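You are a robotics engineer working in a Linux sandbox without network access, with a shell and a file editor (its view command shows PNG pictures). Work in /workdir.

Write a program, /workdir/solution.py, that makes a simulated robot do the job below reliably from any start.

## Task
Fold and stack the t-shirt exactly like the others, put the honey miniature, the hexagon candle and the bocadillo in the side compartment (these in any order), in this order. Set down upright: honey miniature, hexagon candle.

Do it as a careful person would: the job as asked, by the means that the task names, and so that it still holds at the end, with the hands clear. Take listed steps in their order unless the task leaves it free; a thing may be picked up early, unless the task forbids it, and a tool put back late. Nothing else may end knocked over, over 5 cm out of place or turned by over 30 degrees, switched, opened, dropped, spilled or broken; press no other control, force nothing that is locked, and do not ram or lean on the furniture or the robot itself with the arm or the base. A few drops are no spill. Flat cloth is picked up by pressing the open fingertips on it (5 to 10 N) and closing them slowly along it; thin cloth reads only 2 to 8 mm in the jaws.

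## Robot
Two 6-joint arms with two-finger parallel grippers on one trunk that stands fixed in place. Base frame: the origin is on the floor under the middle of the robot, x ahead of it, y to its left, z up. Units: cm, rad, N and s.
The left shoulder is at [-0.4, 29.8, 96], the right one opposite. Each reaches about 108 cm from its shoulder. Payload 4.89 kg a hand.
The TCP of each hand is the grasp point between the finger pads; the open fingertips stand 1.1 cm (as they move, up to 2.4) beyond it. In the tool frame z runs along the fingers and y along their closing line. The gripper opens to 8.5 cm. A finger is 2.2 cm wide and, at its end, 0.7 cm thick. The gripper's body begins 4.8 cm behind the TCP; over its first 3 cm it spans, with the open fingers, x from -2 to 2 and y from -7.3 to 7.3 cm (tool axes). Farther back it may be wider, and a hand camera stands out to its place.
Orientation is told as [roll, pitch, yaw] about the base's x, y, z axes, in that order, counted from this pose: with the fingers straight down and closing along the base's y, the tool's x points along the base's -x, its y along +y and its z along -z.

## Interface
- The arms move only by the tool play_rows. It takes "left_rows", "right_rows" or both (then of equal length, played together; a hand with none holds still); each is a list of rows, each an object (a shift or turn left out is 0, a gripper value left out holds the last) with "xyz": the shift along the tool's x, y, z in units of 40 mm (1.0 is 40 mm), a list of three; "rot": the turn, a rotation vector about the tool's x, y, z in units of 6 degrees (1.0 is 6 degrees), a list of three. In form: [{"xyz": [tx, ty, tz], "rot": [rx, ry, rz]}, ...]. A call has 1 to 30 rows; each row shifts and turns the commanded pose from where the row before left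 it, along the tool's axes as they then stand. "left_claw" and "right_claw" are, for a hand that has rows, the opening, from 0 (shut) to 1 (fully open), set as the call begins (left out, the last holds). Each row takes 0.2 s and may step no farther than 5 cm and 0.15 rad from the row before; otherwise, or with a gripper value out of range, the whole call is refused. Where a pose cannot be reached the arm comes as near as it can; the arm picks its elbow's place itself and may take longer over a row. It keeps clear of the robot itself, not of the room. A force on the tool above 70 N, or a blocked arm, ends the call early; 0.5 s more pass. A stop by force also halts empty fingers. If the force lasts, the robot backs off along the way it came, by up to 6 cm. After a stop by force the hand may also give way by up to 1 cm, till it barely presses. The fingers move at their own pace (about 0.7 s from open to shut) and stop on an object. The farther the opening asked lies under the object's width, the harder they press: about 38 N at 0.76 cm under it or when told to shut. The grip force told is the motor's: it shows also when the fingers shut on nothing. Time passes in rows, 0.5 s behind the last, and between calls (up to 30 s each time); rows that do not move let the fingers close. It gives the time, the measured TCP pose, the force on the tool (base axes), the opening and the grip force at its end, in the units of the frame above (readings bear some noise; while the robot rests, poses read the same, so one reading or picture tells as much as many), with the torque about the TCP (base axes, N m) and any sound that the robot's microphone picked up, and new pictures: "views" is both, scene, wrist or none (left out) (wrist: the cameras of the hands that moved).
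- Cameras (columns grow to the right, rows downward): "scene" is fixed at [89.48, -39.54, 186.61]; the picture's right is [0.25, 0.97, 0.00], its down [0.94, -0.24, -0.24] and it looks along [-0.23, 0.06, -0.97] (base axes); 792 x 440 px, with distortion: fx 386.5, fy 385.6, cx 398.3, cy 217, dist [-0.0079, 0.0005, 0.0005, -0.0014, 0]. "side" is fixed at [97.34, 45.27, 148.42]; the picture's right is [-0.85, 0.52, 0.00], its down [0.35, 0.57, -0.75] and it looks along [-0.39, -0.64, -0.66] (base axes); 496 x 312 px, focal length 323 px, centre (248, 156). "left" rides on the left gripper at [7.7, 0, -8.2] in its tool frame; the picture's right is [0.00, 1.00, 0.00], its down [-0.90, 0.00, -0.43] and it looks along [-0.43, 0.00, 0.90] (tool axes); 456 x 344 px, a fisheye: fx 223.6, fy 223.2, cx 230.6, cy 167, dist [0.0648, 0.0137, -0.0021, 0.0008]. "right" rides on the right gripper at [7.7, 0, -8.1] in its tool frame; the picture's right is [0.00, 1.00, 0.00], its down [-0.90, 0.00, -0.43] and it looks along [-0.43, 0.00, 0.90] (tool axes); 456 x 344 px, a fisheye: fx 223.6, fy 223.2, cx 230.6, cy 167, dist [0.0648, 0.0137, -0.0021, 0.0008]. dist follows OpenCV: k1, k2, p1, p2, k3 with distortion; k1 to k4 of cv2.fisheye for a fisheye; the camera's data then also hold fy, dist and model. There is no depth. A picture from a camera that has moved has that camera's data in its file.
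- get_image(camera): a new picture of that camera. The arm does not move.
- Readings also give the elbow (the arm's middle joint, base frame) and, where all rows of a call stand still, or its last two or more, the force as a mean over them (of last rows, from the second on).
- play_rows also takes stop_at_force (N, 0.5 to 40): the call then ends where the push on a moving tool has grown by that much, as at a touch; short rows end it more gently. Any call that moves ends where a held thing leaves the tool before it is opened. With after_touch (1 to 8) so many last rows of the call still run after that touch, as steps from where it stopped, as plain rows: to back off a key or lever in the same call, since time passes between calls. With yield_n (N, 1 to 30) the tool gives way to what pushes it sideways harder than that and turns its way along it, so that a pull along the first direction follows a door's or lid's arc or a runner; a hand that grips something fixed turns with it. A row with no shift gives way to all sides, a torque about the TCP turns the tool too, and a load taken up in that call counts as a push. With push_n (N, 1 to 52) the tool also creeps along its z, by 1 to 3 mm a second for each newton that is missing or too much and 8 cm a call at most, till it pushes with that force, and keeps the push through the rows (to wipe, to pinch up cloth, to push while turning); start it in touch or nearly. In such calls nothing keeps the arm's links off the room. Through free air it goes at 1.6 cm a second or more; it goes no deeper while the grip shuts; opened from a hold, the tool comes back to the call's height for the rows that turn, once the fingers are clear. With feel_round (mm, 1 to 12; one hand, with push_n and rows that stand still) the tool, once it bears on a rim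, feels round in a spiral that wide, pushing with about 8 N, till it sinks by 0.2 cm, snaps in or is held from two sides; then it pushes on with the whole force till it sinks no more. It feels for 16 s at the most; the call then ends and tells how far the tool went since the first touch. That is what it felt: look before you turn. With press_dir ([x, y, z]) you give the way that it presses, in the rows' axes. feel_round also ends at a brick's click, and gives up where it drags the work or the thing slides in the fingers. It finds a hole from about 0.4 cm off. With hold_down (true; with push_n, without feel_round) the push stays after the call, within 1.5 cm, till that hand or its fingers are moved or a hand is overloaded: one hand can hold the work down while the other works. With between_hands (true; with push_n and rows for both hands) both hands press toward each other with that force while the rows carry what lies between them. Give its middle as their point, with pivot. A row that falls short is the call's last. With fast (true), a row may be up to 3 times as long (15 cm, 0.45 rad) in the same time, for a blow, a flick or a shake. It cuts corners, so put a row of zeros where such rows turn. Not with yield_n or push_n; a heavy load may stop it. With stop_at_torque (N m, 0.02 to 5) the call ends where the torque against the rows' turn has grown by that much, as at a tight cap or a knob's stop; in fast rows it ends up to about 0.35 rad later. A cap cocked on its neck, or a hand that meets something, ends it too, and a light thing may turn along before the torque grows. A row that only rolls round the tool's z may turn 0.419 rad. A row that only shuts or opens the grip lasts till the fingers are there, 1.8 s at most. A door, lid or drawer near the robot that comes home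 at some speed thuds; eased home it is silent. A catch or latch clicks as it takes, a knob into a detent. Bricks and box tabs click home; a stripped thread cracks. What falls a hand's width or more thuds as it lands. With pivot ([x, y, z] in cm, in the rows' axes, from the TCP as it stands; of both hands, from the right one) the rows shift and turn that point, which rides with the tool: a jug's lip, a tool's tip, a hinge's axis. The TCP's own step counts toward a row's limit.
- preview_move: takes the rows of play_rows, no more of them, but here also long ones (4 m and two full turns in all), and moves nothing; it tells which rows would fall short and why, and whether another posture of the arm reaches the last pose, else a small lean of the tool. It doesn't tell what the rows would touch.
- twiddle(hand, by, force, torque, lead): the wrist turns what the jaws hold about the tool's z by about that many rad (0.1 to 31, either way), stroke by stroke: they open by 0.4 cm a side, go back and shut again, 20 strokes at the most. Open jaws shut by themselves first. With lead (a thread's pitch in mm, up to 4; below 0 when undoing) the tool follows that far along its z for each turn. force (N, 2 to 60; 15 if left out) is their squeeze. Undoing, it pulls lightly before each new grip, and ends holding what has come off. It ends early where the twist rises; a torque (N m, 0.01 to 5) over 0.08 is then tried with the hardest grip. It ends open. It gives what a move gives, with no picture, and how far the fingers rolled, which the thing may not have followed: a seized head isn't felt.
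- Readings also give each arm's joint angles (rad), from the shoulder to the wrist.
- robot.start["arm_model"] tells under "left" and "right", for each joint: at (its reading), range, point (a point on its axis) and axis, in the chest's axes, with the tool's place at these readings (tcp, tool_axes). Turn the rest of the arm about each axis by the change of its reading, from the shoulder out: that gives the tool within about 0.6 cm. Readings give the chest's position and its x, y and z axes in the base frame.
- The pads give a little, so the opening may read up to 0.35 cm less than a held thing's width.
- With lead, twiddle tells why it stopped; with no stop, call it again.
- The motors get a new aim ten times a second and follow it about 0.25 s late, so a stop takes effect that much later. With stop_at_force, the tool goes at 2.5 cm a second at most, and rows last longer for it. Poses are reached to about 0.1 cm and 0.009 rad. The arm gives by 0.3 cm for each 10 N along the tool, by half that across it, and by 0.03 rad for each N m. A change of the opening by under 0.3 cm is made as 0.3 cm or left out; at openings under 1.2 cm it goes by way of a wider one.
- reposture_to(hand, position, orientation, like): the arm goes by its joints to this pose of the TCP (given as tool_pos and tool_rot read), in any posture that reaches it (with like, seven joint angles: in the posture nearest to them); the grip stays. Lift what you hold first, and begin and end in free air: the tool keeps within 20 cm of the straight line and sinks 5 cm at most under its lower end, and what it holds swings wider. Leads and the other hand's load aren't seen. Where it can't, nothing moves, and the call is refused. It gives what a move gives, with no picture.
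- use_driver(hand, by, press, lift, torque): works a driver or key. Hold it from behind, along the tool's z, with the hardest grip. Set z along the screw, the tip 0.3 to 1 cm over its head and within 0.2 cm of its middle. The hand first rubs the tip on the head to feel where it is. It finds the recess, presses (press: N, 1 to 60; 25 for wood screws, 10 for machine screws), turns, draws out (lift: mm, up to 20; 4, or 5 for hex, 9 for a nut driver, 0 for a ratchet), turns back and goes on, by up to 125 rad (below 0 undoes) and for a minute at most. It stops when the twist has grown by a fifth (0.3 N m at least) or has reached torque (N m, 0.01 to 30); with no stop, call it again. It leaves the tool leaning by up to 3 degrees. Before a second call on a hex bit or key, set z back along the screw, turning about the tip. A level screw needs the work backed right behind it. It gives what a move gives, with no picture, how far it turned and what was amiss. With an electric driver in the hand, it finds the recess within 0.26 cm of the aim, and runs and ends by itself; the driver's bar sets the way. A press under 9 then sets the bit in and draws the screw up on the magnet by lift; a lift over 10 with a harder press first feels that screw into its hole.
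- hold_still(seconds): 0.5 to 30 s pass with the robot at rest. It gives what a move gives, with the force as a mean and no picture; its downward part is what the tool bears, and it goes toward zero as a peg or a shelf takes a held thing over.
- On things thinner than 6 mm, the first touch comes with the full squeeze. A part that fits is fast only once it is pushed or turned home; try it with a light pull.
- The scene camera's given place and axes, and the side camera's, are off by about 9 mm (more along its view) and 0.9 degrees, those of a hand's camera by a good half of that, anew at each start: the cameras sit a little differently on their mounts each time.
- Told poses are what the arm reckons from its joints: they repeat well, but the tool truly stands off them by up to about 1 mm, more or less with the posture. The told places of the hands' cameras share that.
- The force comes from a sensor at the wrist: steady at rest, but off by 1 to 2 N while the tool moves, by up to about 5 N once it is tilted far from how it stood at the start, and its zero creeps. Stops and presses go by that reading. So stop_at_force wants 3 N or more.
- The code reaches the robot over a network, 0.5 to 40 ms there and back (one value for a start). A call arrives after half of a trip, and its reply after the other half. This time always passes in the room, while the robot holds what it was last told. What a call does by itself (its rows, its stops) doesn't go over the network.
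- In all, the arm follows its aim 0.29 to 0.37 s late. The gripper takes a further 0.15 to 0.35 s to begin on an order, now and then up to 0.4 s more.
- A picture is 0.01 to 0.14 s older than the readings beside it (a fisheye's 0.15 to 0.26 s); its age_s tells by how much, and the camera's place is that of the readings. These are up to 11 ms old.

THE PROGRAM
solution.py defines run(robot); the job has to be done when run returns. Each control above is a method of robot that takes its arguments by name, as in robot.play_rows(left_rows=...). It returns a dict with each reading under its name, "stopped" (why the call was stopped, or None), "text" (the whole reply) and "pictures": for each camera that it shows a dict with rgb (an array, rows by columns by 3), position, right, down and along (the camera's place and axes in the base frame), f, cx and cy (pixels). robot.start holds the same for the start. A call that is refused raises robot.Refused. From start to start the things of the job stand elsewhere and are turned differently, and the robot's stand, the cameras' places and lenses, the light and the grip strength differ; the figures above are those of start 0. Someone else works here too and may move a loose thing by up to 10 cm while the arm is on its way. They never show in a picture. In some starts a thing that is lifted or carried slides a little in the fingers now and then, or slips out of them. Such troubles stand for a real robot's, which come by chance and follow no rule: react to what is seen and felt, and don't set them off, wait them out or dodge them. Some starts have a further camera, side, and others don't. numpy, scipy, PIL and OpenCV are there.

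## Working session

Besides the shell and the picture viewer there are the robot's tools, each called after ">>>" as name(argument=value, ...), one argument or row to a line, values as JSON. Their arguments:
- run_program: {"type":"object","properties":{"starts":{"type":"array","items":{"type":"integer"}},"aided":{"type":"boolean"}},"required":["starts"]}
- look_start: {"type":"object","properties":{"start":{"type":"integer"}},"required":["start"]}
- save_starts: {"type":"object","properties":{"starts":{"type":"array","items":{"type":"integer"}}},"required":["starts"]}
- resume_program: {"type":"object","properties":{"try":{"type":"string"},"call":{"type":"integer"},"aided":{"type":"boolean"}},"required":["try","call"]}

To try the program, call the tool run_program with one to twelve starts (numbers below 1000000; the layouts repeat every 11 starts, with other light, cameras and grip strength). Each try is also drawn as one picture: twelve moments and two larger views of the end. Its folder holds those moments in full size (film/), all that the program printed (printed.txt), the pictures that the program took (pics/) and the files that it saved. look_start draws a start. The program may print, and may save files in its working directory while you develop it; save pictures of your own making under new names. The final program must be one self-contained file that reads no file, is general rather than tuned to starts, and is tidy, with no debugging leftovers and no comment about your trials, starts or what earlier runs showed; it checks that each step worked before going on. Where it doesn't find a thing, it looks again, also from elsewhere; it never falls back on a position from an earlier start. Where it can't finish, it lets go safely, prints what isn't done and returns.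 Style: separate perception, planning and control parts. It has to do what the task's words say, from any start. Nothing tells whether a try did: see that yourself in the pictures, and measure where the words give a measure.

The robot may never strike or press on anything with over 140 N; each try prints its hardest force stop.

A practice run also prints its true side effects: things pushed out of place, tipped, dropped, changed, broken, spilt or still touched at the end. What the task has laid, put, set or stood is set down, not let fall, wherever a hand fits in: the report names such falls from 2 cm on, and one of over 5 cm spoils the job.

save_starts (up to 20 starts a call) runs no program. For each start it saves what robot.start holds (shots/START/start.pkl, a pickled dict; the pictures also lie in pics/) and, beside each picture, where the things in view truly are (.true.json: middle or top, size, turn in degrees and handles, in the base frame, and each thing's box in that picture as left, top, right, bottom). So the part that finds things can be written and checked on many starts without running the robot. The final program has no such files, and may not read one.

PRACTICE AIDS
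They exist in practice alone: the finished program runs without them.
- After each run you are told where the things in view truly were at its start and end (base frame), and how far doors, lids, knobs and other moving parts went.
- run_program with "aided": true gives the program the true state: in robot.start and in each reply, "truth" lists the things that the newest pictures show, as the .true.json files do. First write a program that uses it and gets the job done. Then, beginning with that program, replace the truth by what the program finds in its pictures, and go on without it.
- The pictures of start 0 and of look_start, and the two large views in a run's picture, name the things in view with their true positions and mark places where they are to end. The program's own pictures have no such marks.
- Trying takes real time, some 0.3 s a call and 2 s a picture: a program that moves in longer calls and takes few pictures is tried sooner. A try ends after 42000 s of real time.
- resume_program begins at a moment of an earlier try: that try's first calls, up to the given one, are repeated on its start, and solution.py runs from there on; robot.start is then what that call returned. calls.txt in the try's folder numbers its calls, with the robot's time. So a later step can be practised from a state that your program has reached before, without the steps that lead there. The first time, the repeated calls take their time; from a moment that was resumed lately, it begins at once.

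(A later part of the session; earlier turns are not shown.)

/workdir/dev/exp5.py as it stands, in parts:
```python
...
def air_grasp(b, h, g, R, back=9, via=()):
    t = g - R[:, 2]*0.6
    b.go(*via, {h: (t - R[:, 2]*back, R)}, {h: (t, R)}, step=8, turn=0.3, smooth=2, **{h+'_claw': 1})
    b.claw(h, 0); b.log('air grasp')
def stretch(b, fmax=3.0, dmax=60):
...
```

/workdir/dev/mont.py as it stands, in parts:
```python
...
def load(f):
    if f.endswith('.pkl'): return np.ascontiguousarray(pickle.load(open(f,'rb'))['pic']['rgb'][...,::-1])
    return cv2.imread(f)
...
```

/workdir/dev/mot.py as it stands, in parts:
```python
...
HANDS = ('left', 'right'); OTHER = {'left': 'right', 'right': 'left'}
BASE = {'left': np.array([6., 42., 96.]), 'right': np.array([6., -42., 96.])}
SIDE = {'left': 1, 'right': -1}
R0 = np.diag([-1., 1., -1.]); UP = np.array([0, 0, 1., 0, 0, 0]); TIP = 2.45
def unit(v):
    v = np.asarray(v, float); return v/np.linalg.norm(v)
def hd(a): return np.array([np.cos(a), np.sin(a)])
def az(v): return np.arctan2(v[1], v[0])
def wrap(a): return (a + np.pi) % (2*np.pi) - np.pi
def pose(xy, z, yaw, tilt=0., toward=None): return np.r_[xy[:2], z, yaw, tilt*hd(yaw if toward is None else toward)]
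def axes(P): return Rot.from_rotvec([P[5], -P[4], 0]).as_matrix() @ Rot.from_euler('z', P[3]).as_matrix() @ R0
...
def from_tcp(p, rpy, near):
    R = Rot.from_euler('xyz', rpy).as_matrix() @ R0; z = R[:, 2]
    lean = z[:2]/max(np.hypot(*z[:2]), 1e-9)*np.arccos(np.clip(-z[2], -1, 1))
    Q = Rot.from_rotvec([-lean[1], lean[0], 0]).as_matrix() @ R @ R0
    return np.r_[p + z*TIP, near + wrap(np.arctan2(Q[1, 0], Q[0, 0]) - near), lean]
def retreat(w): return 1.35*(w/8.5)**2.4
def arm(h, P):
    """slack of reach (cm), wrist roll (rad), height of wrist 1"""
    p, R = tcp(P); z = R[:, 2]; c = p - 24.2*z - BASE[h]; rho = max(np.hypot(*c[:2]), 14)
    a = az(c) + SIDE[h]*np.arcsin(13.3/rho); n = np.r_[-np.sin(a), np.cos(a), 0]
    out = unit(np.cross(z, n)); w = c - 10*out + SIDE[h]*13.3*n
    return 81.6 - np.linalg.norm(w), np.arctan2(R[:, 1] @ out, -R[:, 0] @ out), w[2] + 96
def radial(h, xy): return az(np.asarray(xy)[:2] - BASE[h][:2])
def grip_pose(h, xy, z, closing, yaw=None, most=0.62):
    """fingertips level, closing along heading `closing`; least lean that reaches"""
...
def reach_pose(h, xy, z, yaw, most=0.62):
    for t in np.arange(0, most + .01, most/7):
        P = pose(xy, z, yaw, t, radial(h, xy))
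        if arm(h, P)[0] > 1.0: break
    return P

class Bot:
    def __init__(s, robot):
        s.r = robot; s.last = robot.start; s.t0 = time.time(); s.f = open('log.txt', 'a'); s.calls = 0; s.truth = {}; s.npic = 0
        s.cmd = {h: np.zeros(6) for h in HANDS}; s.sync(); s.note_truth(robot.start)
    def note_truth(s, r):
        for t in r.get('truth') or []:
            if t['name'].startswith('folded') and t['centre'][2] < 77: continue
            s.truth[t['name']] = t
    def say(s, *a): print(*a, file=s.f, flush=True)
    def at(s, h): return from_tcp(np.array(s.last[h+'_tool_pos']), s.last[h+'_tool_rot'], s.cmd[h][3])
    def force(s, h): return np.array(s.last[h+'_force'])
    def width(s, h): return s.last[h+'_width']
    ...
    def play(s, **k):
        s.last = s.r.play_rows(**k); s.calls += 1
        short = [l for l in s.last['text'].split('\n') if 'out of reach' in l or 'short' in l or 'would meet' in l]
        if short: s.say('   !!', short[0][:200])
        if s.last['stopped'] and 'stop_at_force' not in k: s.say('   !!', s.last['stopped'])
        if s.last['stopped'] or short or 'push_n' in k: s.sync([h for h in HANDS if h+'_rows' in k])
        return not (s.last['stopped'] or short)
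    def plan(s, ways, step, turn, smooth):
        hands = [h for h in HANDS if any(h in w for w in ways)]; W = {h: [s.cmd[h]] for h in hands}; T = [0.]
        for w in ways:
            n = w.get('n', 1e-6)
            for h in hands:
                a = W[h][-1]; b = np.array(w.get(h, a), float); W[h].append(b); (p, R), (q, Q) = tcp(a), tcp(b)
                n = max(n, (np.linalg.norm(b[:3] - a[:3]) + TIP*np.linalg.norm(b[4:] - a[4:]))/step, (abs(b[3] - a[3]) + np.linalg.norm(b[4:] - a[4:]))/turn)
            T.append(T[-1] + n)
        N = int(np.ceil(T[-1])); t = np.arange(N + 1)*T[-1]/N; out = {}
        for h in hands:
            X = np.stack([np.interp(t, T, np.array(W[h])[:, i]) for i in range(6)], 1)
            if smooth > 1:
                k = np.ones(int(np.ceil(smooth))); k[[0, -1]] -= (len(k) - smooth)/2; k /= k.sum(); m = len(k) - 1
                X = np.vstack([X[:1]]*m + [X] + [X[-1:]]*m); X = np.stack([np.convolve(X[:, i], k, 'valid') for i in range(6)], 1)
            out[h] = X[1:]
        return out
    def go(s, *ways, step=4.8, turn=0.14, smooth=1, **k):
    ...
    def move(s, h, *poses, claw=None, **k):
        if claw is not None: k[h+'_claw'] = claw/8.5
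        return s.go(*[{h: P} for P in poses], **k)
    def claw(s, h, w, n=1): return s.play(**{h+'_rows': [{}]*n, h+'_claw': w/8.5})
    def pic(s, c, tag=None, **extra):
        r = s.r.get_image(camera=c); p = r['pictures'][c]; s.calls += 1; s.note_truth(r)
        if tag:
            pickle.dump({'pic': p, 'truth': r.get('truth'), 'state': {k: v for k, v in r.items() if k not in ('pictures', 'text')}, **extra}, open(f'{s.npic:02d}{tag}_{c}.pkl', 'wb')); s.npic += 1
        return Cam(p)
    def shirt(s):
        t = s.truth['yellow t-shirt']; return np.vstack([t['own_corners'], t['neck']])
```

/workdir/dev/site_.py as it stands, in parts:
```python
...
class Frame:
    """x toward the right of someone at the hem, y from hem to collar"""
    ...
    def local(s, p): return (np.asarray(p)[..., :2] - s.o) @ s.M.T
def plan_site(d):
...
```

```bash
cd /workdir/dev; cat > exp.py <<'EOF'
from mot import *
from site_ import *
FAST = dict(step=11, turn=0.35, smooth=2); EASY = dict(step=7, turn=0.25, smooth=5.5)
class X(Bot):
    TZ = 74.5; F = None
    def touch(s, h, P, z0, z1, w=0):
        P = P.copy(); P[2] = z0; s.move(h, P + UP*5, P, claw=w, **FAST); P[2] = z1
        s.move(h, P, step=0.3, stop_at_force=3.5); s.log(f'touch w{w}', [h]); return s.at(h)[2]
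    def low(s, P, w): 
        t = np.hypot(*P[4:]); return 1.1*np.sin(t) - retreat(w)*np.cos(t)
    def pinch(s, h, xy, closing, w=5., z=None, shift=None, yaw=None, high=8):
        z = s.TZ - 0.1 if z is None else z
        P = grip_pose(h, xy, z, closing, yaw); P[2] += s.low(P, w); P[:2] += hd(P[3])*0 
        s.move(h, P + UP*high, P + UP*1.5, claw=w, **FAST); s.move(h, P); s.log('  pressed', [h])
        if shift is None: s.claw(h, 0)
        else: s.move(h, P + np.r_[shift, 0, 0, 0, 0], step=np.linalg.norm(shift)/3 + 1e-3, claw=0); s.log('  shifted', [h]); s.claw(h, 0) if s.width(h) > 1.2 else 0
        s.log('  shut', [h]); return s.cmd[h].copy()
    def release(s, h, w=4., away=(0, 0)):
        s.log('  there', [h]); s.claw(h, w); s.move(h, s.cmd[h] + np.r_[away, 3, 0, 0, 0], s.cmd[h] + np.r_[away, 10, 0, 0, 0], step=4.8)
    def hand_for(s, *pts):
        if np.max([np.linalg.norm(p[:2] - BASE['right'][:2]) for p in pts]) < 92 and s.L != 2: return 'right'
        return min(HANDS, key=lambda h: max(np.linalg.norm(p[:2] - BASE[h][:2]) for p in pts))
    def park(s, h): return pose(BASE[h][:2] + 52*hd(0.1*SIDE[h] - (0.35 if h == 'right' and s.L != 2 else 0)), 112, 0)
    def use(s, h):
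        o = OTHER[h]
        if np.linalg.norm(s.cmd[o][:3] - s.park(o)[:3]) > 3: s.move(o, s.cmd[o] + UP*max(0, 100 - s.cmd[o][2]), s.park(o), **FAST)
    def view(s, tag, c=None, h=None):
        c = s.F((0, 22)) if c is None else c; h = h or s.hand_for(c); s.use(h); a = radial(h, c)
        r = min(np.linalg.norm(c - BASE[h][:2]) - 8, 74)
        s.move(h, pose(BASE[h][:2] + r*hd(a), 112, a), claw=8.5, **FAST); s.pic(h, tag, frame=(s.F.o, s.F.a))
        k = s.shirt(); s.say('  ==', tag, *np.c_[s.F.local(k), k[:, 2] - s.TZ], 'top', round(s.truth['yellow t-shirt']['top_z'] - s.TZ, 1)); return k
    def carry(s, h, A, xy, z, height, lean=None, step=4.0, past=0.):
        """arc from pose A to the point xy"""
        B = reach_pose(h, xy, z, A[3]); 
        if lean is not None:
            for f in (1, .6, .3, 0):
                C = B.copy(); C[4:] += lean*f
                if np.hypot(*C[4:]) < 0.65 and min(arm(h, C)[0], arm(h, C + UP*3)[0]) > 1: B = C; break
        ways = []
        for t in np.linspace(0, np.pi, 9)[1:]:
            u = (1 - np.cos(t))/2*0.6 + 0.4*t/np.pi; P = A + (B - A)*u + UP*height*np.sin(t)
            if arm(h, P)[0] < 0.7: P = reach_pose(h, P[:2], P[2], P[3], 0.9)
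            ways.append(P)
        return s.move(h, *ways, step=step)

def unflop(b, how, dz, zb):
    k = b.view('u_' + how); F = b.F; n = F.local(k[4]); h = b.hand_for(F(n), F((n[0], 42))); b.use(h); b.say('unflop', how, dz)
    if how in ('W', 'Wf'):
        y0 = n[1] + (-3 if how == 'W' else 2.5); A = grip_pose(h, F((n[0], y0)), zb, F.a - np.pi/2); B = reach_pose(h, F((n[0], 44)), zb, A[3]); A[4:] = B[4:]
        if how == 'W':
            A[2] = zb + dz + b.low(A, 0); b.move(h, A + UP*8, A + UP*1.5, claw=0, **FAST); b.move(h, A)
        else: A[2] = b.touch(h, A, zb + 2.2, zb - 0.5) + dz
        B[2] = A[2]; b.move(h, (A + B)/2, step=2); b.log('  mid', [h]); b.move(h, B, step=2); b.log('  end', [h]); b.move(h, B + UP*8)
        return
    xy, cl, w = {'Py': ((n[0], n[1] + 1.3), F.a, 5), 'Px': ((n[0], n[1] + 2), F.a - np.pi/2, 4), 'Ps': ((n[0] + 8, n[1] + 2.5), F.a - np.pi/2, 4), 'Pn': ((n[0], n[1] + 5), F.a, 5)}[how]
    A = b.pinch(h, F(xy), cl, w, zb + dz)
    if b.width(h) < 0.03: b.move(h, A + UP*8); return
    b.move(h, A + UP*5); b.pic(h, 'lifted'); k = b.shirt(); b.say('   lifted', *np.c_[F.local(k), k[:, 2] - b.TZ])
    b.carry(h, b.cmd[h].copy(), F((xy[0], 41.5 if how != 'Pn' else 37)), b.TZ + 2, 3); b.release(h)

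def hem_lay(b):
    k = b.view('hem'); F = b.F; i = np.argsort(F.local(k[:2])[:, 0]); way = {}
    for h, j, sg in (('left', i[0], 1), ('right', i[1], -1)):
        P = grip_pose(h, k[j, :2] + np.array([sg*1.5, 2.]) @ F.M, b.TZ - 0.1, F.a + sg*0.3); P[2] += b.low(P, 4); way[h] = P
    b.go({h: P + UP*15 for h, P in way.items()}, {h: P + UP*1.5 for h, P in way.items()}, left_claw=4/8.5, right_claw=4/8.5, **FAST); b.go(way)
    b.play(left_rows=[{}], right_rows=[{}], left_claw=0, right_claw=0); b.log('hem pinched')
    two = lambda y, z, t: {h: pose(F((-SIDE[h]*14, y)), b.TZ + z, way[h][3], t, -0.2*SIDE[h]) for h in HANDS}
    b.go(two(8, 18, 0.3), two(30, 40, 0.9), two(36, 47, 1.0), **EASY)
    b.go(two(34, 38, 0.9), two(14, 14, 0.4), two(2, 3, 0), two(0.5, 2, 0), smooth=2); b.log('hem laid')
    b.play(left_rows=[{}], right_rows=[{}], left_claw=0.5, right_claw=0.5); b.go({h: b.cmd[h] + UP*12 for h in HANDS})

def fold_point(b, edge, xf, sg, v, height, tag):
    """edge: local point on the cloth's side edge"""
    F = b.F; w = v['w']; xo = edge[0] - sg*v['on']; xi = xo - sg*w; xr = 2*sg*xf - xi + sg*1.0
    shift = -sg*F.M[0]*w/2 if v['shift'] else None
    h = b.hand_for(F(edge), F((xr, edge[1]))); b.use(h); b.say('fold', tag, h, np.array(edge), round(xr, 1))
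    A = b.pinch(h, F(((xo + xi)/2, edge[1])), F.a - np.pi/2, w, shift=shift)
    b.carry(h, A, F((xr, edge[1])), b.TZ + v['zr'], height, lean=-sg*F.M[0]*v['lean'], step=3); b.release(h, 3.5, -sg*F.M[0]*1.5)

V = [  # layout-independent variants
 dict(un=[('W', .1), ('Px', .1)], w=4, on=.7, shift=0, order='sh', xf=7.8, yp=1.5, zr=2, lean=0, carry='end', aR=.75),
 dict(un=[('Py', .1), ('W', .3)], w=3, on=.7, shift=0, order='sh', xf=9.3, yp=2, zr=2, lean=.5, carry='side', aR=.75),
 dict(un=[('Wf', 0), ('Py', .3)], w=4, on=-.8, shift=1, order='sh', xf=7.8, yp=6, zr=2, lean=.5, carry='end', aR=.75),
 dict(un=[('Px', .3), ('Wf', .1)], w=3, on=.7, shift=1, order='hs', xf=7.8, yp=1.5, zr=1.5, lean=0, carry='side', aR=.2),
 dict(un=[('Ps', .2), ('Pn', .2)], w=2.5, on=.5, shift=0, order='sh', xf=8.5, yp=4, zr=1.5, lean=.5, carry='end', aR=1.4),
 dict(un=[('Py', -.15), ('Px', -.15)], w=5, on=-1.5, shift=0, order='sh', xf=7.8, yp=1.5, zr=2.5, lean=0, carry='side', aR=-.2),
 dict(un=[('Py', .2), ('W', .2), ('Wf', 0)], w=4, on=.7, shift=1, order='sh', xf=7.8, yp=3, zr=2, lean=.5, carry='end', aR=.75),
 dict(un=[('W', 0), ('Wf', .1), ('Py', 0)], w=3, on=.7, shift=0, order='sh', xf=7.5, yp=1.5, zr=2, lean=.5, carry='end', aR=.75),
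 dict(un=[('Wf', .15), ('Px', .2), ('W', .4)], w=3, on=-.5, shift=0, order='hs', xf=7.8, yp=4, zr=2, lean=.5, carry='side', aR=1.3),
 dict(un=[('Px', 0), ('Ps', .4), ('W', .2)], w=4, on=.7, shift=0, order='sh', xf=9.3, yp=10, zr=2, lean=0, carry='end', aR=.2),
 dict(un=[('Pn', .3), ('Py', .5), ('Wf', -.1)], w=3.5, on=.7, shift=1, order='sh', xf=7.8, yp=1.5, zr=1.5, lean=0, carry='side', aR=.75),
 dict(un=[('W', .5), ('Ps', 0), ('Py', .2)], w=3, on=.7, shift=0, order='sh', xf=8.5, yp=1.5, zr=3, lean=.5, carry='end', aR=.75)]
STARTS = [2, 13, 24, 35, 46, 57, 3, 4, 5, 6, 14, 15]

def run(robot, s):
    b = X(robot); v = V[STARTS.index(s)]; b.L = s % 11; b.say(v); k = b.shirt()
    d = pickle.load(open('/workdir/dev/layouts.pkl', 'rb'))[b.L]; F = b.F = plan_site(d)[0]
    hp = d['hamper'].mean(0); ph = 'left' if b.L == 2 else 'right'
    b.view('pile', hp, ph); pile = b.truth['folded yellow t-shirt']; b.say(pile)
    b.use('right')
    P = grip_pose('right', F((8, 14)) if b.L != 2 else np.array([88., 18.]), 76, 1.57); b.TZ = b.touch('right', P, 75.6, 73.5); b.touch('right', P, 75.2, 73, 5); b.move('right', P + UP*18, **FAST)
    # take by a sleeve
    aR = v['aR']; S = pose([72, 0], 146.5, aR, 1.05, .75) if b.L == 2 else pose([76, -27], 140, aR - .45, 1.05, .3); aL = radial('left', S)*1.1
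    S = pose(S[:2], S[2], S[3], 1.05, radial('right', S))
    b.move('left', pose(S[:2] - 38*hd(aL), 108, aL, 1.05), **FAST)
    for i in range(2):
        cen = np.array(b.truth['yellow t-shirt']['centre'][:2])
        A = b.pinch('right', k[3, :2] + unit(cen - k[3, :2])*(0.3 + i), radial('right', k[3]) + np.pi/2, high=16)
        if b.width('right') > 0.05: break
    b.move('right', A + UP*20, S, **EASY); b.log('hung'); b.pic('left', 'h1'); k = b.shirt(); b.say('  hang', *k)
    G = pose(k[2, :2] + hd(aL)*1.6, k[2, 2] + 0.6, aL, 1.05); z = axes(G)[:, 2]
    b.move('left', G - np.r_[z*9, 0, 0, 0], G, claw=8.5, step=8, turn=.3, smooth=2); b.claw('left', 0); b.log('air grasp')
    def two(half, y, z, t):
        out = {}
        for h in HANDS:
            xy = F((-SIDE[h]*half, y)); a = radial(h, xy); out[h] = pose(xy, b.TZ + z, a - SIDE[h]*0.4, t, a)
        return out
    half = 19.5; b.go(two(half, 4, 42, .9), **EASY); b.log('level'); f0 = b.force('right') - b.force('left')
    while half < 28:
        half += 1; b.go(two(half, 4, 42, .9)); f = (f0 - b.force('right') + b.force('left'))[:2] @ F.M[0]/2; b.say('   stretch', half*2, round(f, 2))
        if f > 1.3: break
    b.pic('scene', 's'); b.say('  stretched', *np.c_[F.local(b.shirt()), b.shirt()[:, 2] - b.TZ]); half -= 0.5
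    b.go(two(half, -2, 31, .8), two(half, -1, 26, .7), two(half, 19, 8, .62), two(half, 27, 3.5, .6), two(half, 30, 2.5, .6), smooth=2); b.log('laid')
    b.play(left_rows=[{}], right_rows=[{}], left_claw=0.5, right_claw=0.5)
    b.go({h: b.cmd[h] + np.r_[-axes(b.cmd[h])[:, 2]*5, 0, 0, 0] + UP*9 for h in HANDS}, step=8)
    k = b.view('laid')
    def open_(k): return np.linalg.norm(k[4, :2] - k[:2, :2].mean(0)) > 37
    h = b.hand_for(F((0, 9))); zb = b.touch(h, grip_pose(h, F((0, 9)), 76, F.a - np.pi/2), b.TZ + 1.5, b.TZ - .5); b.move(h, b.cmd[h] + UP*8)
    for how, dz in v['un']:
        unflop(b, how, dz, zb); k = b.view('after_' + how)
        if open_(k): break
    if not open_(k) and b.L == 2: hem_lay(b); k = b.view('hemlaid')
    def reframe(k):
        o = k[:2, :2].mean(0); m = (k[2, :2] + k[3, :2] + k[4, :2])/3; b.F = Frame(o, az(m - o)); return b.F
    F = reframe(k)
    for sg in (1, -1):
        for part in v['order']:
            q = F.local(k)
            if part == 's': fold_point(b, q[2:4][np.argmax(q[2:4, 0]*sg)] + [-sg*1.5, -2.8], 9.3, sg, v, 8, 'sleeve')
            else: fold_point(b, q[:2][np.argmax(q[:2, 0]*sg)] + [0, v['yp']], v['xf'], sg, v, 4, 'hem')
            k = b.view(part + str(sg))
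    # halve
    y0 = F.local(k[:2])[:, 1].mean(); yn = F.local(k[4])[1]; yf = (y0 + yn)/2 + 0.5; w = 4.5; yi = y0 + w - 0.3; yr = 2*yf - yi - 2
    h = b.hand_for(F((0, 0)), F((0, yr))); b.use(h); b.say('halve', h)
    A = b.pinch(h, F((0, yi - w/2)), F.a, w, b.TZ + 0.1); b.carry(h, A, F((0, yr)), b.TZ + 3.5, 12, lean=F.M[1]*v['lean'], step=3); b.release(h, 4, F.M[1]*1.5)
    k = b.view('half')
    # carry
    T = Frame(pile['centre'], np.radians(pile['yaw']) + np.pi/2)
    if (d['board'].mean(0) - T.o) @ T.M[1] < 0: T = Frame(T.o, T.a + np.pi)
    h = ph; b.use(h); b.say('carry', v['carry']); top = 79.3 + b.TZ - 74.5
    if v['carry'] == 'end':
        A = b.pinch(h, F((0, yf + 1.2)), F.a, 6.5, b.TZ + 0.25); L = 20; dyaw = wrap(T.a + np.pi - F.a); e = -T.M[1]; c0 = T((0, 11.5)); L1 = 20.5
    else:
        sg = -1
        A = b.pinch(h, F((sg*8, yf + 10)), F.a - np.pi/2, 6.5, b.TZ + 0.25); L = 17; dyaw = wrap(T.a - F.a); e = T.M[0]; c0 = T((-9.5, 0)); L1 = 16.5
        if abs(arm(h, A + np.r_[0, 0, 0, dyaw, 0, 0])[1]) > abs(arm(h, A + np.r_[0, 0, 0, dyaw - 2*np.pi*np.sign(dyaw), 0, 0])[1]): dyaw -= 2*np.pi*np.sign(dyaw)
    lift = F.M[1] if v['carry'] == 'end' else F.M[0]
    b.move(h, A + UP*8 + np.r_[lift*2, 0, 0, 0, 0], A + UP*(L + 12) + np.r_[lift*10, 0, 0, 0, 0], smooth=2)
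    b.move(h, reach_pose(h, c0, top + L + 6, A[3] + dyaw), **EASY); b.log('  over pile', [h]); b.pic('scene', 'over')
    if 'side' in robot.start['pictures']: b.pic('side', 'over')
    ways = [reach_pose(h, c0 + e*(L1*np.sin(t)*.75 + L1*.25*t/1.57 - 1*np.cos(t)), top + 2 + (L - 3)*(np.cos(t)*.6 + .4*(1 - t/1.57)), A[3] + dyaw) for t in np.linspace(0, np.pi/2, 7)]
    b.move(h, *ways, step=2.5); b.release(h, 5, e*1.5); b.F = Frame(T((0, -22)), T.a); b.view('done', T.o, h); b.say(b.truth['folded yellow t-shirt']['centre'], b.truth['yellow t-shirt'])
    if 'side' in robot.start['pictures']: b.use(OTHER[h]); b.pic('side', 'done')
    b.log('end')
EOF
cat > fake.py <<'EOF'
"""kinematic stand-in robot to catch errors before a slow run"""
import pickle, json, sys, os, numpy as np
from mot import *
class Refused(Exception): pass
class Fake:
    Refused = Refused
    def __init__(s, n):
        s.start = pickle.load(open(f'/workdir/shots/{n}/start.pkl', 'rb')); s.st = dict(s.start)
        s.start['truth'] = s.truth = [t for c in ('scene', 'side') for t in json.load(open(f'/workdir/shots/{n}/pics/000_{c}.true.json'))['things']]
        s.P = {h: (np.array(s.st[h+'_tool_pos']), Rot.from_euler('xyz', s.st[h+'_tool_rot']).as_matrix() @ R0) for h in HANDS}
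    def reply(s):
        for h in HANDS: s.st[h+'_tool_pos'] = s.P[h][0]; s.st[h+'_tool_rot'] = Rot.from_matrix(s.P[h][1] @ R0).as_euler('xyz')
        return dict(s.st, truth=s.truth)
    def play_rows(s, **k):
        s.st['text'] = ''; s.st['stopped'] = None; m = 3 if k.get('fast') else 1
        for h in HANDS:
            if h+'_claw' in k: s.st[h+'_width'] = max(0.2, k[h+'_claw']*8.5); assert 0 <= k[h+'_claw'] <= 1
            rows = k.get(h+'_rows', []); assert len(rows) <= 30
            for r in rows:
                p, R = s.P[h]; d = np.array(r.get('xyz', [0, 0, 0]))*4; w = np.array(r.get('rot', [0, 0, 0]))*np.radians(6)
                assert np.linalg.norm(d) <= 5*m and np.linalg.norm(w) <= .15*m, (d, w)
                s.P[h] = p + R @ d, R @ Rot.from_rotvec(w).as_matrix()
                P = from_tcp(s.P[h][0], Rot.from_matrix(s.P[h][1] @ R0).as_euler('xyz'), 0); a = arm(h, P)
                if a[0] < 0 or abs(a[1]) > 3 or a[2] < 83: print('   REACH', h, P, np.round(a, 1).tolist())
                if 'stop_at_force' in k and P[2] <= 74.5: s.st['stopped'] = 'force'; break
        s.st['clock'] += 0.5 + 0.2*max(len(k.get(h+'_rows', [])) for h in HANDS)
        return s.reply()
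    def get_image(s, camera): return s.reply()
EOF
cat > t9.py <<'EOF'
import os, sys, exp, fake, numpy as np
os.makedirs('/tmp/f', exist_ok=True); os.chdir('/tmp/f'); open('log.txt','w')
def shirt(b):
    if not any('hung' in l for l in open('log.txt').readlines()[-400:] if True) or not hasattr(b,'hung'): return np.vstack([b.truth['yellow t-shirt']['own_corners'], b.truth['yellow t-shirt']['neck']])
    if b.hung==1: return np.array([b.cmd['right'][:3]-[0,0,47]]*5)
    return np.c_[b.F0([[15.5,0],[-15.5,0],[-24,31],[24,31],[0,22 if b.hung<3 else 42]]),[74.7]*5]
exp.X.shirt=shirt; L=exp.X.log
def log(b,tag='',hands=exp.HANDS):
    if tag=='hung': b.hung=1; b.F0=b.F
    if tag=='level': b.hung=2
    if tag=='hem laid' or (b.L!=2 and b.calls>70): b.hung=3
    L(b,tag,hands)
exp.X.log=log
for s in exp.STARTS:
    r=fake.Fake(s if s<20 else s%11); r.truth.append(dict(name='folded yellow t-shirt',centre=[96.3,52.6,78.2],yaw=86)) if s%11==2 else 0
    print(s); exp.run(r,s); print('  t',round(r.st['clock']))
EOF
python t9.py 2>&1 | cut -c1-150 | awk '/REACH/{n++; if(n>3) next} !/REACH/{n=0} {print}'
```

```text
2
   REACH right [91.2 10.7 91.5  0.   0.3  0.2] [-0.8, 0.4, 113.1]
   REACH right [89.5  7.7 99.   0.   0.3  0.2] [-0.2, 0.4, 120.9]
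   REACH left [91.9 11.  94.6 -1.5  0.   0. ] [-2.6, 1.3, 121.2]
  t 148
13
   REACH left [94.4 13.  92.8  0.   0.1  0. ] [-1.4, -0.2, 118.5]
   REACH left [94.5 11.4 96.9  0.   0.1  0. ] [-3.1, -0.2, 122.6]
   REACH left [ 94.5   9.9 101.    0.    0.1   0. ] [-5.1, -0.2, 126.7]
  t 150
24
   REACH left [91.9 11.  94.6 -1.5  0.  -0. ] [-2.6, 1.3, 121.2]
   REACH left [93.4 11.1 99.1 -1.5  0.  -0. ] [-5.4, 1.3, 125.8]
   REACH left [ 94.9  11.1 103.7  -1.5   0.   -0. ] [-8.4, 1.3, 130.3]
  t 148
35
   REACH right [91.2 11.7 85.9  0.   0.3  0.2] [-0.3, 0.4, 107.5]
   REACH right [91.2 11.7 91.1  0.   0.3  0.2] [-1.2, 0.4, 112.7]
   REACH right [89.5  8.8 98.8  0.   0.3  0.2] [-0.7, 0.4, 120.7]
  t 152
46
   REACH left [91.9 11.  94.6 -1.5  0.  -0. ] [-2.6, 1.3, 121.2]
   REACH left [93.4 11.1 99.1 -1.5  0.  -0. ] [-5.4, 1.3, 125.8]
   REACH left [ 94.9  11.1 103.7  -1.5   0.   -0. ] [-8.4, 1.3, 130.3]
  t 149
57
   REACH right [91.2 11.9 83.4  0.   0.3  0.2] [-0.1, 0.4, 105.0]
   REACH right [91.2 11.9 86.9  0.   0.3  0.2] [-0.5, 0.4, 108.5]
   REACH right [91.2 11.9 92.1  0.   0.3  0.2] [-1.5, 0.4, 113.6]
  t 151
3
   REACH right [ 94.2 -34.6  99.1  -1.2   0.    0. ] [-1.4, 1.1, 125.8]
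   REACH right [ 95.6 -34.  103.7  -1.2   0.    0. ] [-4.5, 1.1, 130.3]
   REACH right [ 96.3 -33.8 105.9  -1.2   0.    0. ] [-6.1, 1.1, 132.6]
  t 135
4
  t 135
5
   REACH right [ 92.9 -43.3 100.9   0.5   0.    0. ] [-0.6, -0.7, 127.5]
   REACH right [ 93.3 -44.  102.9   0.5   0.    0. ] [-1.8, -0.7, 129.6]
   REACH right [ 93.  -43.6 102.9   0.5   0.   -0. ] [-1.5, -0.7, 129.6]
  t 136
6
   REACH right [103.5 -31.7  87.9  -1.2   0.3   0. ] [-0.2, 1.2, 111.0]
   REACH right [ 94.8 -35.2  94.6  -1.2  -0.    0. ] [-0.4, 1.1, 121.2]
   REACH right [ 96.2 -34.6  99.1  -1.2  -0.    0. ] [-3.3, 1.1, 125.8]
  t 132
14
   REACH right [101.5 -31.7  87.9  -1.2   0.2   0. ] [-0.6, 1.2, 112.4]
   REACH right [ 95.1 -33.9  96.8   0.4   0.   -0. ] [-1.5, -0.4, 123.4]
   REACH right [ 95.7 -35.3 100.9   0.4   0.   -0. ] [-3.4, -0.5, 127.5]
  t 136
15
  t 134
```

```bash
cd /workdir/dev; python - <<'EOF'
s=open('mot.py').read()
old=s[s.index("    def plan(s, ways"):s.index("        N = int(np.ceil(T[-1]))")]
new='''    def plan(s, ways, step, turn, smooth):
        hands = [h for h in HANDS if any(h in w for w in ways)]; W = {h: [s.cmd[h]] for h in hands}; T = [0.]; raw = dict(s.cmd)
        for w in ways:
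            to = {h: np.array(w.get(h, raw[h]), float) for h in hands}
            m = 1 + int(max(np.linalg.norm((to[h] - raw[h])*[1, 1, 1, 10, 10, 10]) for h in hands)/3)
            for u in np.arange(1, m + 1)/m:
                n = w.get('n', 1e-6)/m
                for h in hands:
                    a = W[h][-1]; b = within_reach(h, raw[h] + (to[h] - raw[h])*u); W[h].append(b)
                    n = max(n, (np.linalg.norm(b[:3] - a[:3]) + TIP*np.linalg.norm(b[4:] - a[4:]))/step, (abs(b[3] - a[3]) + np.linalg.norm(b[4:] - a[4:]))/turn)
                T.append(T[-1] + n)
            raw.update(to)
'''
s=s.replace(old,new)
s=s.replace("\nclass Bot:",'''def within_reach(h, P, need=0.7):
    """the same fingertip place, with as much more outward lean as reaching it takes"""
    out = np.r_[0, 0, 0, 0, hd(radial(h, P))]; lo, hi = 0., max(0, 1.15 + (P[2] - 96)/100 - P[4:] @ out[4:])
    if arm(h, P)[0] >= need: return P
    for _ in range(9):
        t = (lo + hi)/2
        lo, hi = (lo, t) if arm(h, P + out*t)[0] >= need else (t, hi)
    return P + out*hi

class Bot:''')
open('mot.py','w').write(s)
EOF
python t9.py 2>&1 | cut -c1-150 | awk '/REACH/{n++; if(n>3) next} !/REACH/{n=0} {print}'; grep -n "" /tmp/f/log.txt | tail -75 | cut -c1-170 | head -60
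```

```text
2
  t 148
13
   REACH left [ 95.6  40.8 102.3  -3.    0.2  -0. ] [1.8, 3.1, 126.6]
   REACH left [ 95.6  42.  102.2  -3.1   0.2  -0. ] [1.6, -3.0, 126.7]
   REACH left [94.3 59.5 94.3 -2.7  0.1  0. ] [2.1, 3.1, 119.6]
  t 150
24
  t 148
35
   REACH left [ 95.6  40.8 102.3  -3.    0.2  -0. ] [1.8, 3.1, 126.6]
   REACH left [ 95.6  42.  102.2  -3.1   0.2  -0. ] [1.6, -3.0, 126.7]
   REACH left [94.3 59.5 94.3 -2.7  0.1  0. ] [2.1, 3.1, 119.6]
  t 152
46
  t 149
57
   REACH left [ 95.6  40.8 102.3  -3.    0.2  -0. ] [1.8, 3.1, 126.6]
   REACH left [ 95.6  42.  102.2  -3.1   0.2  -0. ] [1.6, -3.0, 126.7]
   REACH left [94.3 59.5 94.3 -2.7  0.1  0. ] [2.1, 3.1, 119.6]
  t 151
3
  t 135
4
  t 135
5
  t 136
6
  t 133
14
  t 136
15
  t 134
840:  == pile [29.6 14.5  0.2] [28.  11.3  0.1] [20.7  5.7  0.1] [39.7 12.5  0.5] [31.5  6.6  0.2] top 10.5
841:{'name': 'folded yellow t-shirt', 'centre': [58.4, -15.7, 78.2], 'size': [18.9, 22.9, 2.1], 'yaw': 143.0, 'tilt': 0, 'foot_top_z': [77.2, 79.3], 'box': [277, 187, 359
842:#5 [7.0s r1] touch w0 R[ 79.  -63.7] z74.40 F[0. 0. 0.] w0.2 force
843:#7 [10.0s r1] touch w5 R[ 79.  -63.7] z74.38 F[0. 0. 0.] w5.0 force
844:#11 [15.4s r1]   pressed R[ 97.1 -89.4] z74.53 F[0. 0. 0.] w5.0 
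845:#12 [16.1s r1]   shut R[ 97.1 -89.4] z74.53 F[0. 0. 0.] w0.2 
846:#13 [20.6s r1] hung L[51.1  1.7] z108.00 F[0. 0. 0.] w8.51 R[ 76. -27.] z140.00 F[0. 0. 0.] w0.2 
847:  hang [ 76. -27.  93.] [ 76. -27.  93.] [ 76. -27.  93.] [ 76. -27.  93.] [ 76. -27.  93.]
848:#16 [23.2s r1] air grasp L[ 77.  -28.2] z93.60 F[0. 0. 0.] w0.2 R[ 76. -27.] z140.00 F[0. 0. 0.] w0.2 
849:#17 [26.5s r1] level L[ 54.1 -48.2] z116.40 F[0. 0. 0.] w0.2 R[ 78.2 -78.9] z116.40 F[0. 0. 0.] w0.2 
850:   stretch 41.0 0.0
851:   stretch 43.0 0.0
852:   stretch 45.0 0.0
853:   stretch 47.0 0.0
854:   stretch 49.0 0.0
855:   stretch 51.0 0.0
856:   stretch 53.0 0.0
857:   stretch 55.0 0.0
858:   stretch 57.0 0.0
859:  stretched [15.5  0.   0.3] [-15.5  -0.    0.3] [-24.   31.    0.3] [24.  31.   0.3] [-0.  22.   0.3]
860:#28 [36.1s r1] laid L[ 69.4 -25.5] z76.90 F[0. 0. 0.] w0.2 R[103.9 -69.6] z76.90 F[0. 0. 0.] w0.2 
861:  == laid [15.5  0.   0.3] [-15.5  -0.    0.3] [-24.   31.    0.3] [24.  31.   0.3] [-0.  22.   0.3] top 10.6
862:#35 [44.9s r1] touch w0 R[ 70.1 -60.5] z74.47 F[0. 0. 0.] w0.2 force
863:  == u_W [15.5  0.   0.3] [-15.5  -0.    0.3] [-24.   31.    0.3] [24.  31.   0.3] [-0.  22.   0.3] top 10.6
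864:unflop W 0.5
865:#41 [51.2s r1]   mid R[ 87.8 -46.6] z75.07 F[0. 0. 0.] w0.2 
866:#42 [53.1s r1]   end R[ 97.7 -38.9] z75.07 F[0. 0. 0.] w0.2 
867:  == after_W [15.5  0.   0.3] [-15.5  -0.    0.3] [-24.   31.    0.3] [24.  31.   0.3] [-0.  22.   0.3] top 10.6
868:  == u_Ps [15.5  0.   0.3] [-15.5  -0.    0.3] [-24.   31.    0.3] [24.  31.   0.3] [-0.  22.   0.3] top 10.6
869:unflop Ps 0
870:#49 [58.6s r1]   pressed R[ 87.2 -57.2] z74.25 F[0. 0. 0.] w4.0 
871:#50 [59.3s r1]   shut R[ 87.2 -57.2] z74.25 F[0. 0. 0.] w0.2 
872:   lifted [15.5  0.   0.3] [-15.5  -0.    0.3] [-24.   31.    0.3] [24.  31.   0.3] [-0.  22.   0.3]
873:#53 [61.7s r1]   there R[100.6 -46.8] z76.40 F[0. 0. 0.] w0.2 
874:  == after_Ps [15.5  0.   0.3] [-15.5  -0.    0.3] [-24.   31.    0.3] [24.  31.   0.3] [-0.  22.   0.3] top 10.6
875:  == u_Py [15.5  0.   0.3] [-15.5  -0.    0.3] [-24.   31.    0.3] [24.  31.   0.3] [-0.  22.   0.3] top 10.6
876:unflop Py 0.2
877:#61 [68.1s r1]   pressed R[ 81.4 -51.7] z74.29 F[0. 0. 0.] w5.0 
878:#62 [68.8s r1]   shut R[ 81.4 -51.7] z74.29 F[0. 0. 0.] w0.2 
879:   lifted [15.5  0.   0.3] [-15.5  -0.    0.3] [-24.   31.    0.3] [24.  31.   0.3] [-0.  22.   0.3]
880:#65 [71.2s r1]   there R[ 95.7 -40.5] z76.40 F[0. 0. 0.] w0.2 
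881:  == after_Py [15.5  0.   0.3] [-15.5  -0.    0.3] [-24.   31.    0.3] [24.  31.   0.3] [-0.  22.   0.3] top 10.6
882:fold sleeve right [22.5 28.2] 0.8
883:#71 [76.9s r1]   pressed R[ 97.7 -64.6] z74.48 F[0. 0. 0.] w3.0 
884:#72 [77.6s r1]   shut R[ 97.7 -64.6] z74.48 F[0. 0. 0.] w0.2 
885:#73 [80.1s r1]   there R[ 85.7 -49.3] z77.40 F[0. 0. 0.] w0.2 
886:  == s1 [15.5  0.   0.3] [-15.5  -0.    0.3] [-24.   31.    0.3] [24.  31.   0.3] [-0.  42.   0.3] top 10.6
887:fold hem right [15.5  1.5] 6.2
888:#79 [85.8s r1]   pressed R[ 72.4 -75.6] z74.19 F[0. 0. 0.] w3.0 
889:#80 [86.5s r1]   shut R[ 72.4 -75.6] z74.19 F[0. 0. 0.] w0.2 
890:#81 [88.0s r1]   there R[ 68. -70.] z77.40 F[0. 0. 0.] w0.2 
891:  == h1 [15.5  0.   0.3] [-15.5  -0.    0.3] [-24.   31.    0.3] [24.  31.   0.3] [-0.  42.   0.3] top 10.6
892:fold sleeve right [-22.5  28.2] -0.8
893:#87 [93.5s r1]   pressed R[ 72.7 -32.6] z74.19 F[0. 0. 0.] w3.0 
894:#88 [94.2s r1]   shut R[ 72.7 -32.6] z74.19 F[0. 0. 0.] w0.2 
895:#89 [96.7s r1]   there R[ 84.7 -48. ] z77.40 F[0. 0. 0.] w0.2 
896:  == s-1 [15.5  0.   0.3] [-15.5  -0.    0.3] [-24.   31.    0.3] [24.  31.   0.3] [-0.  42.   0.3] top 10.6
897:fold hem right [-15.5   1.5] -6.2
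898:#95 [102.2s r1]   pressed R[ 56.  -54.6] z74.19 F[0. 0. 0.] w3.0 
899:#96 [102.9s r1]   shut R[ 56.  -54.6] z74.19 F[0. 0. 0.] w0.2 
```

```bash
cd /workdir/dev; python - <<'EOF'
s=open('exp.py').read()
s=s.replace("b.L = s % 11; b.say(v)","b.L = s % 11; v['carry'] = 'side' if s in (3, 5, 14) else 'end'; b.say(v)")
open('exp.py','w').write(s)
EOF
python t9.py 2>&1 | grep -c REACH
```

```text
0
```

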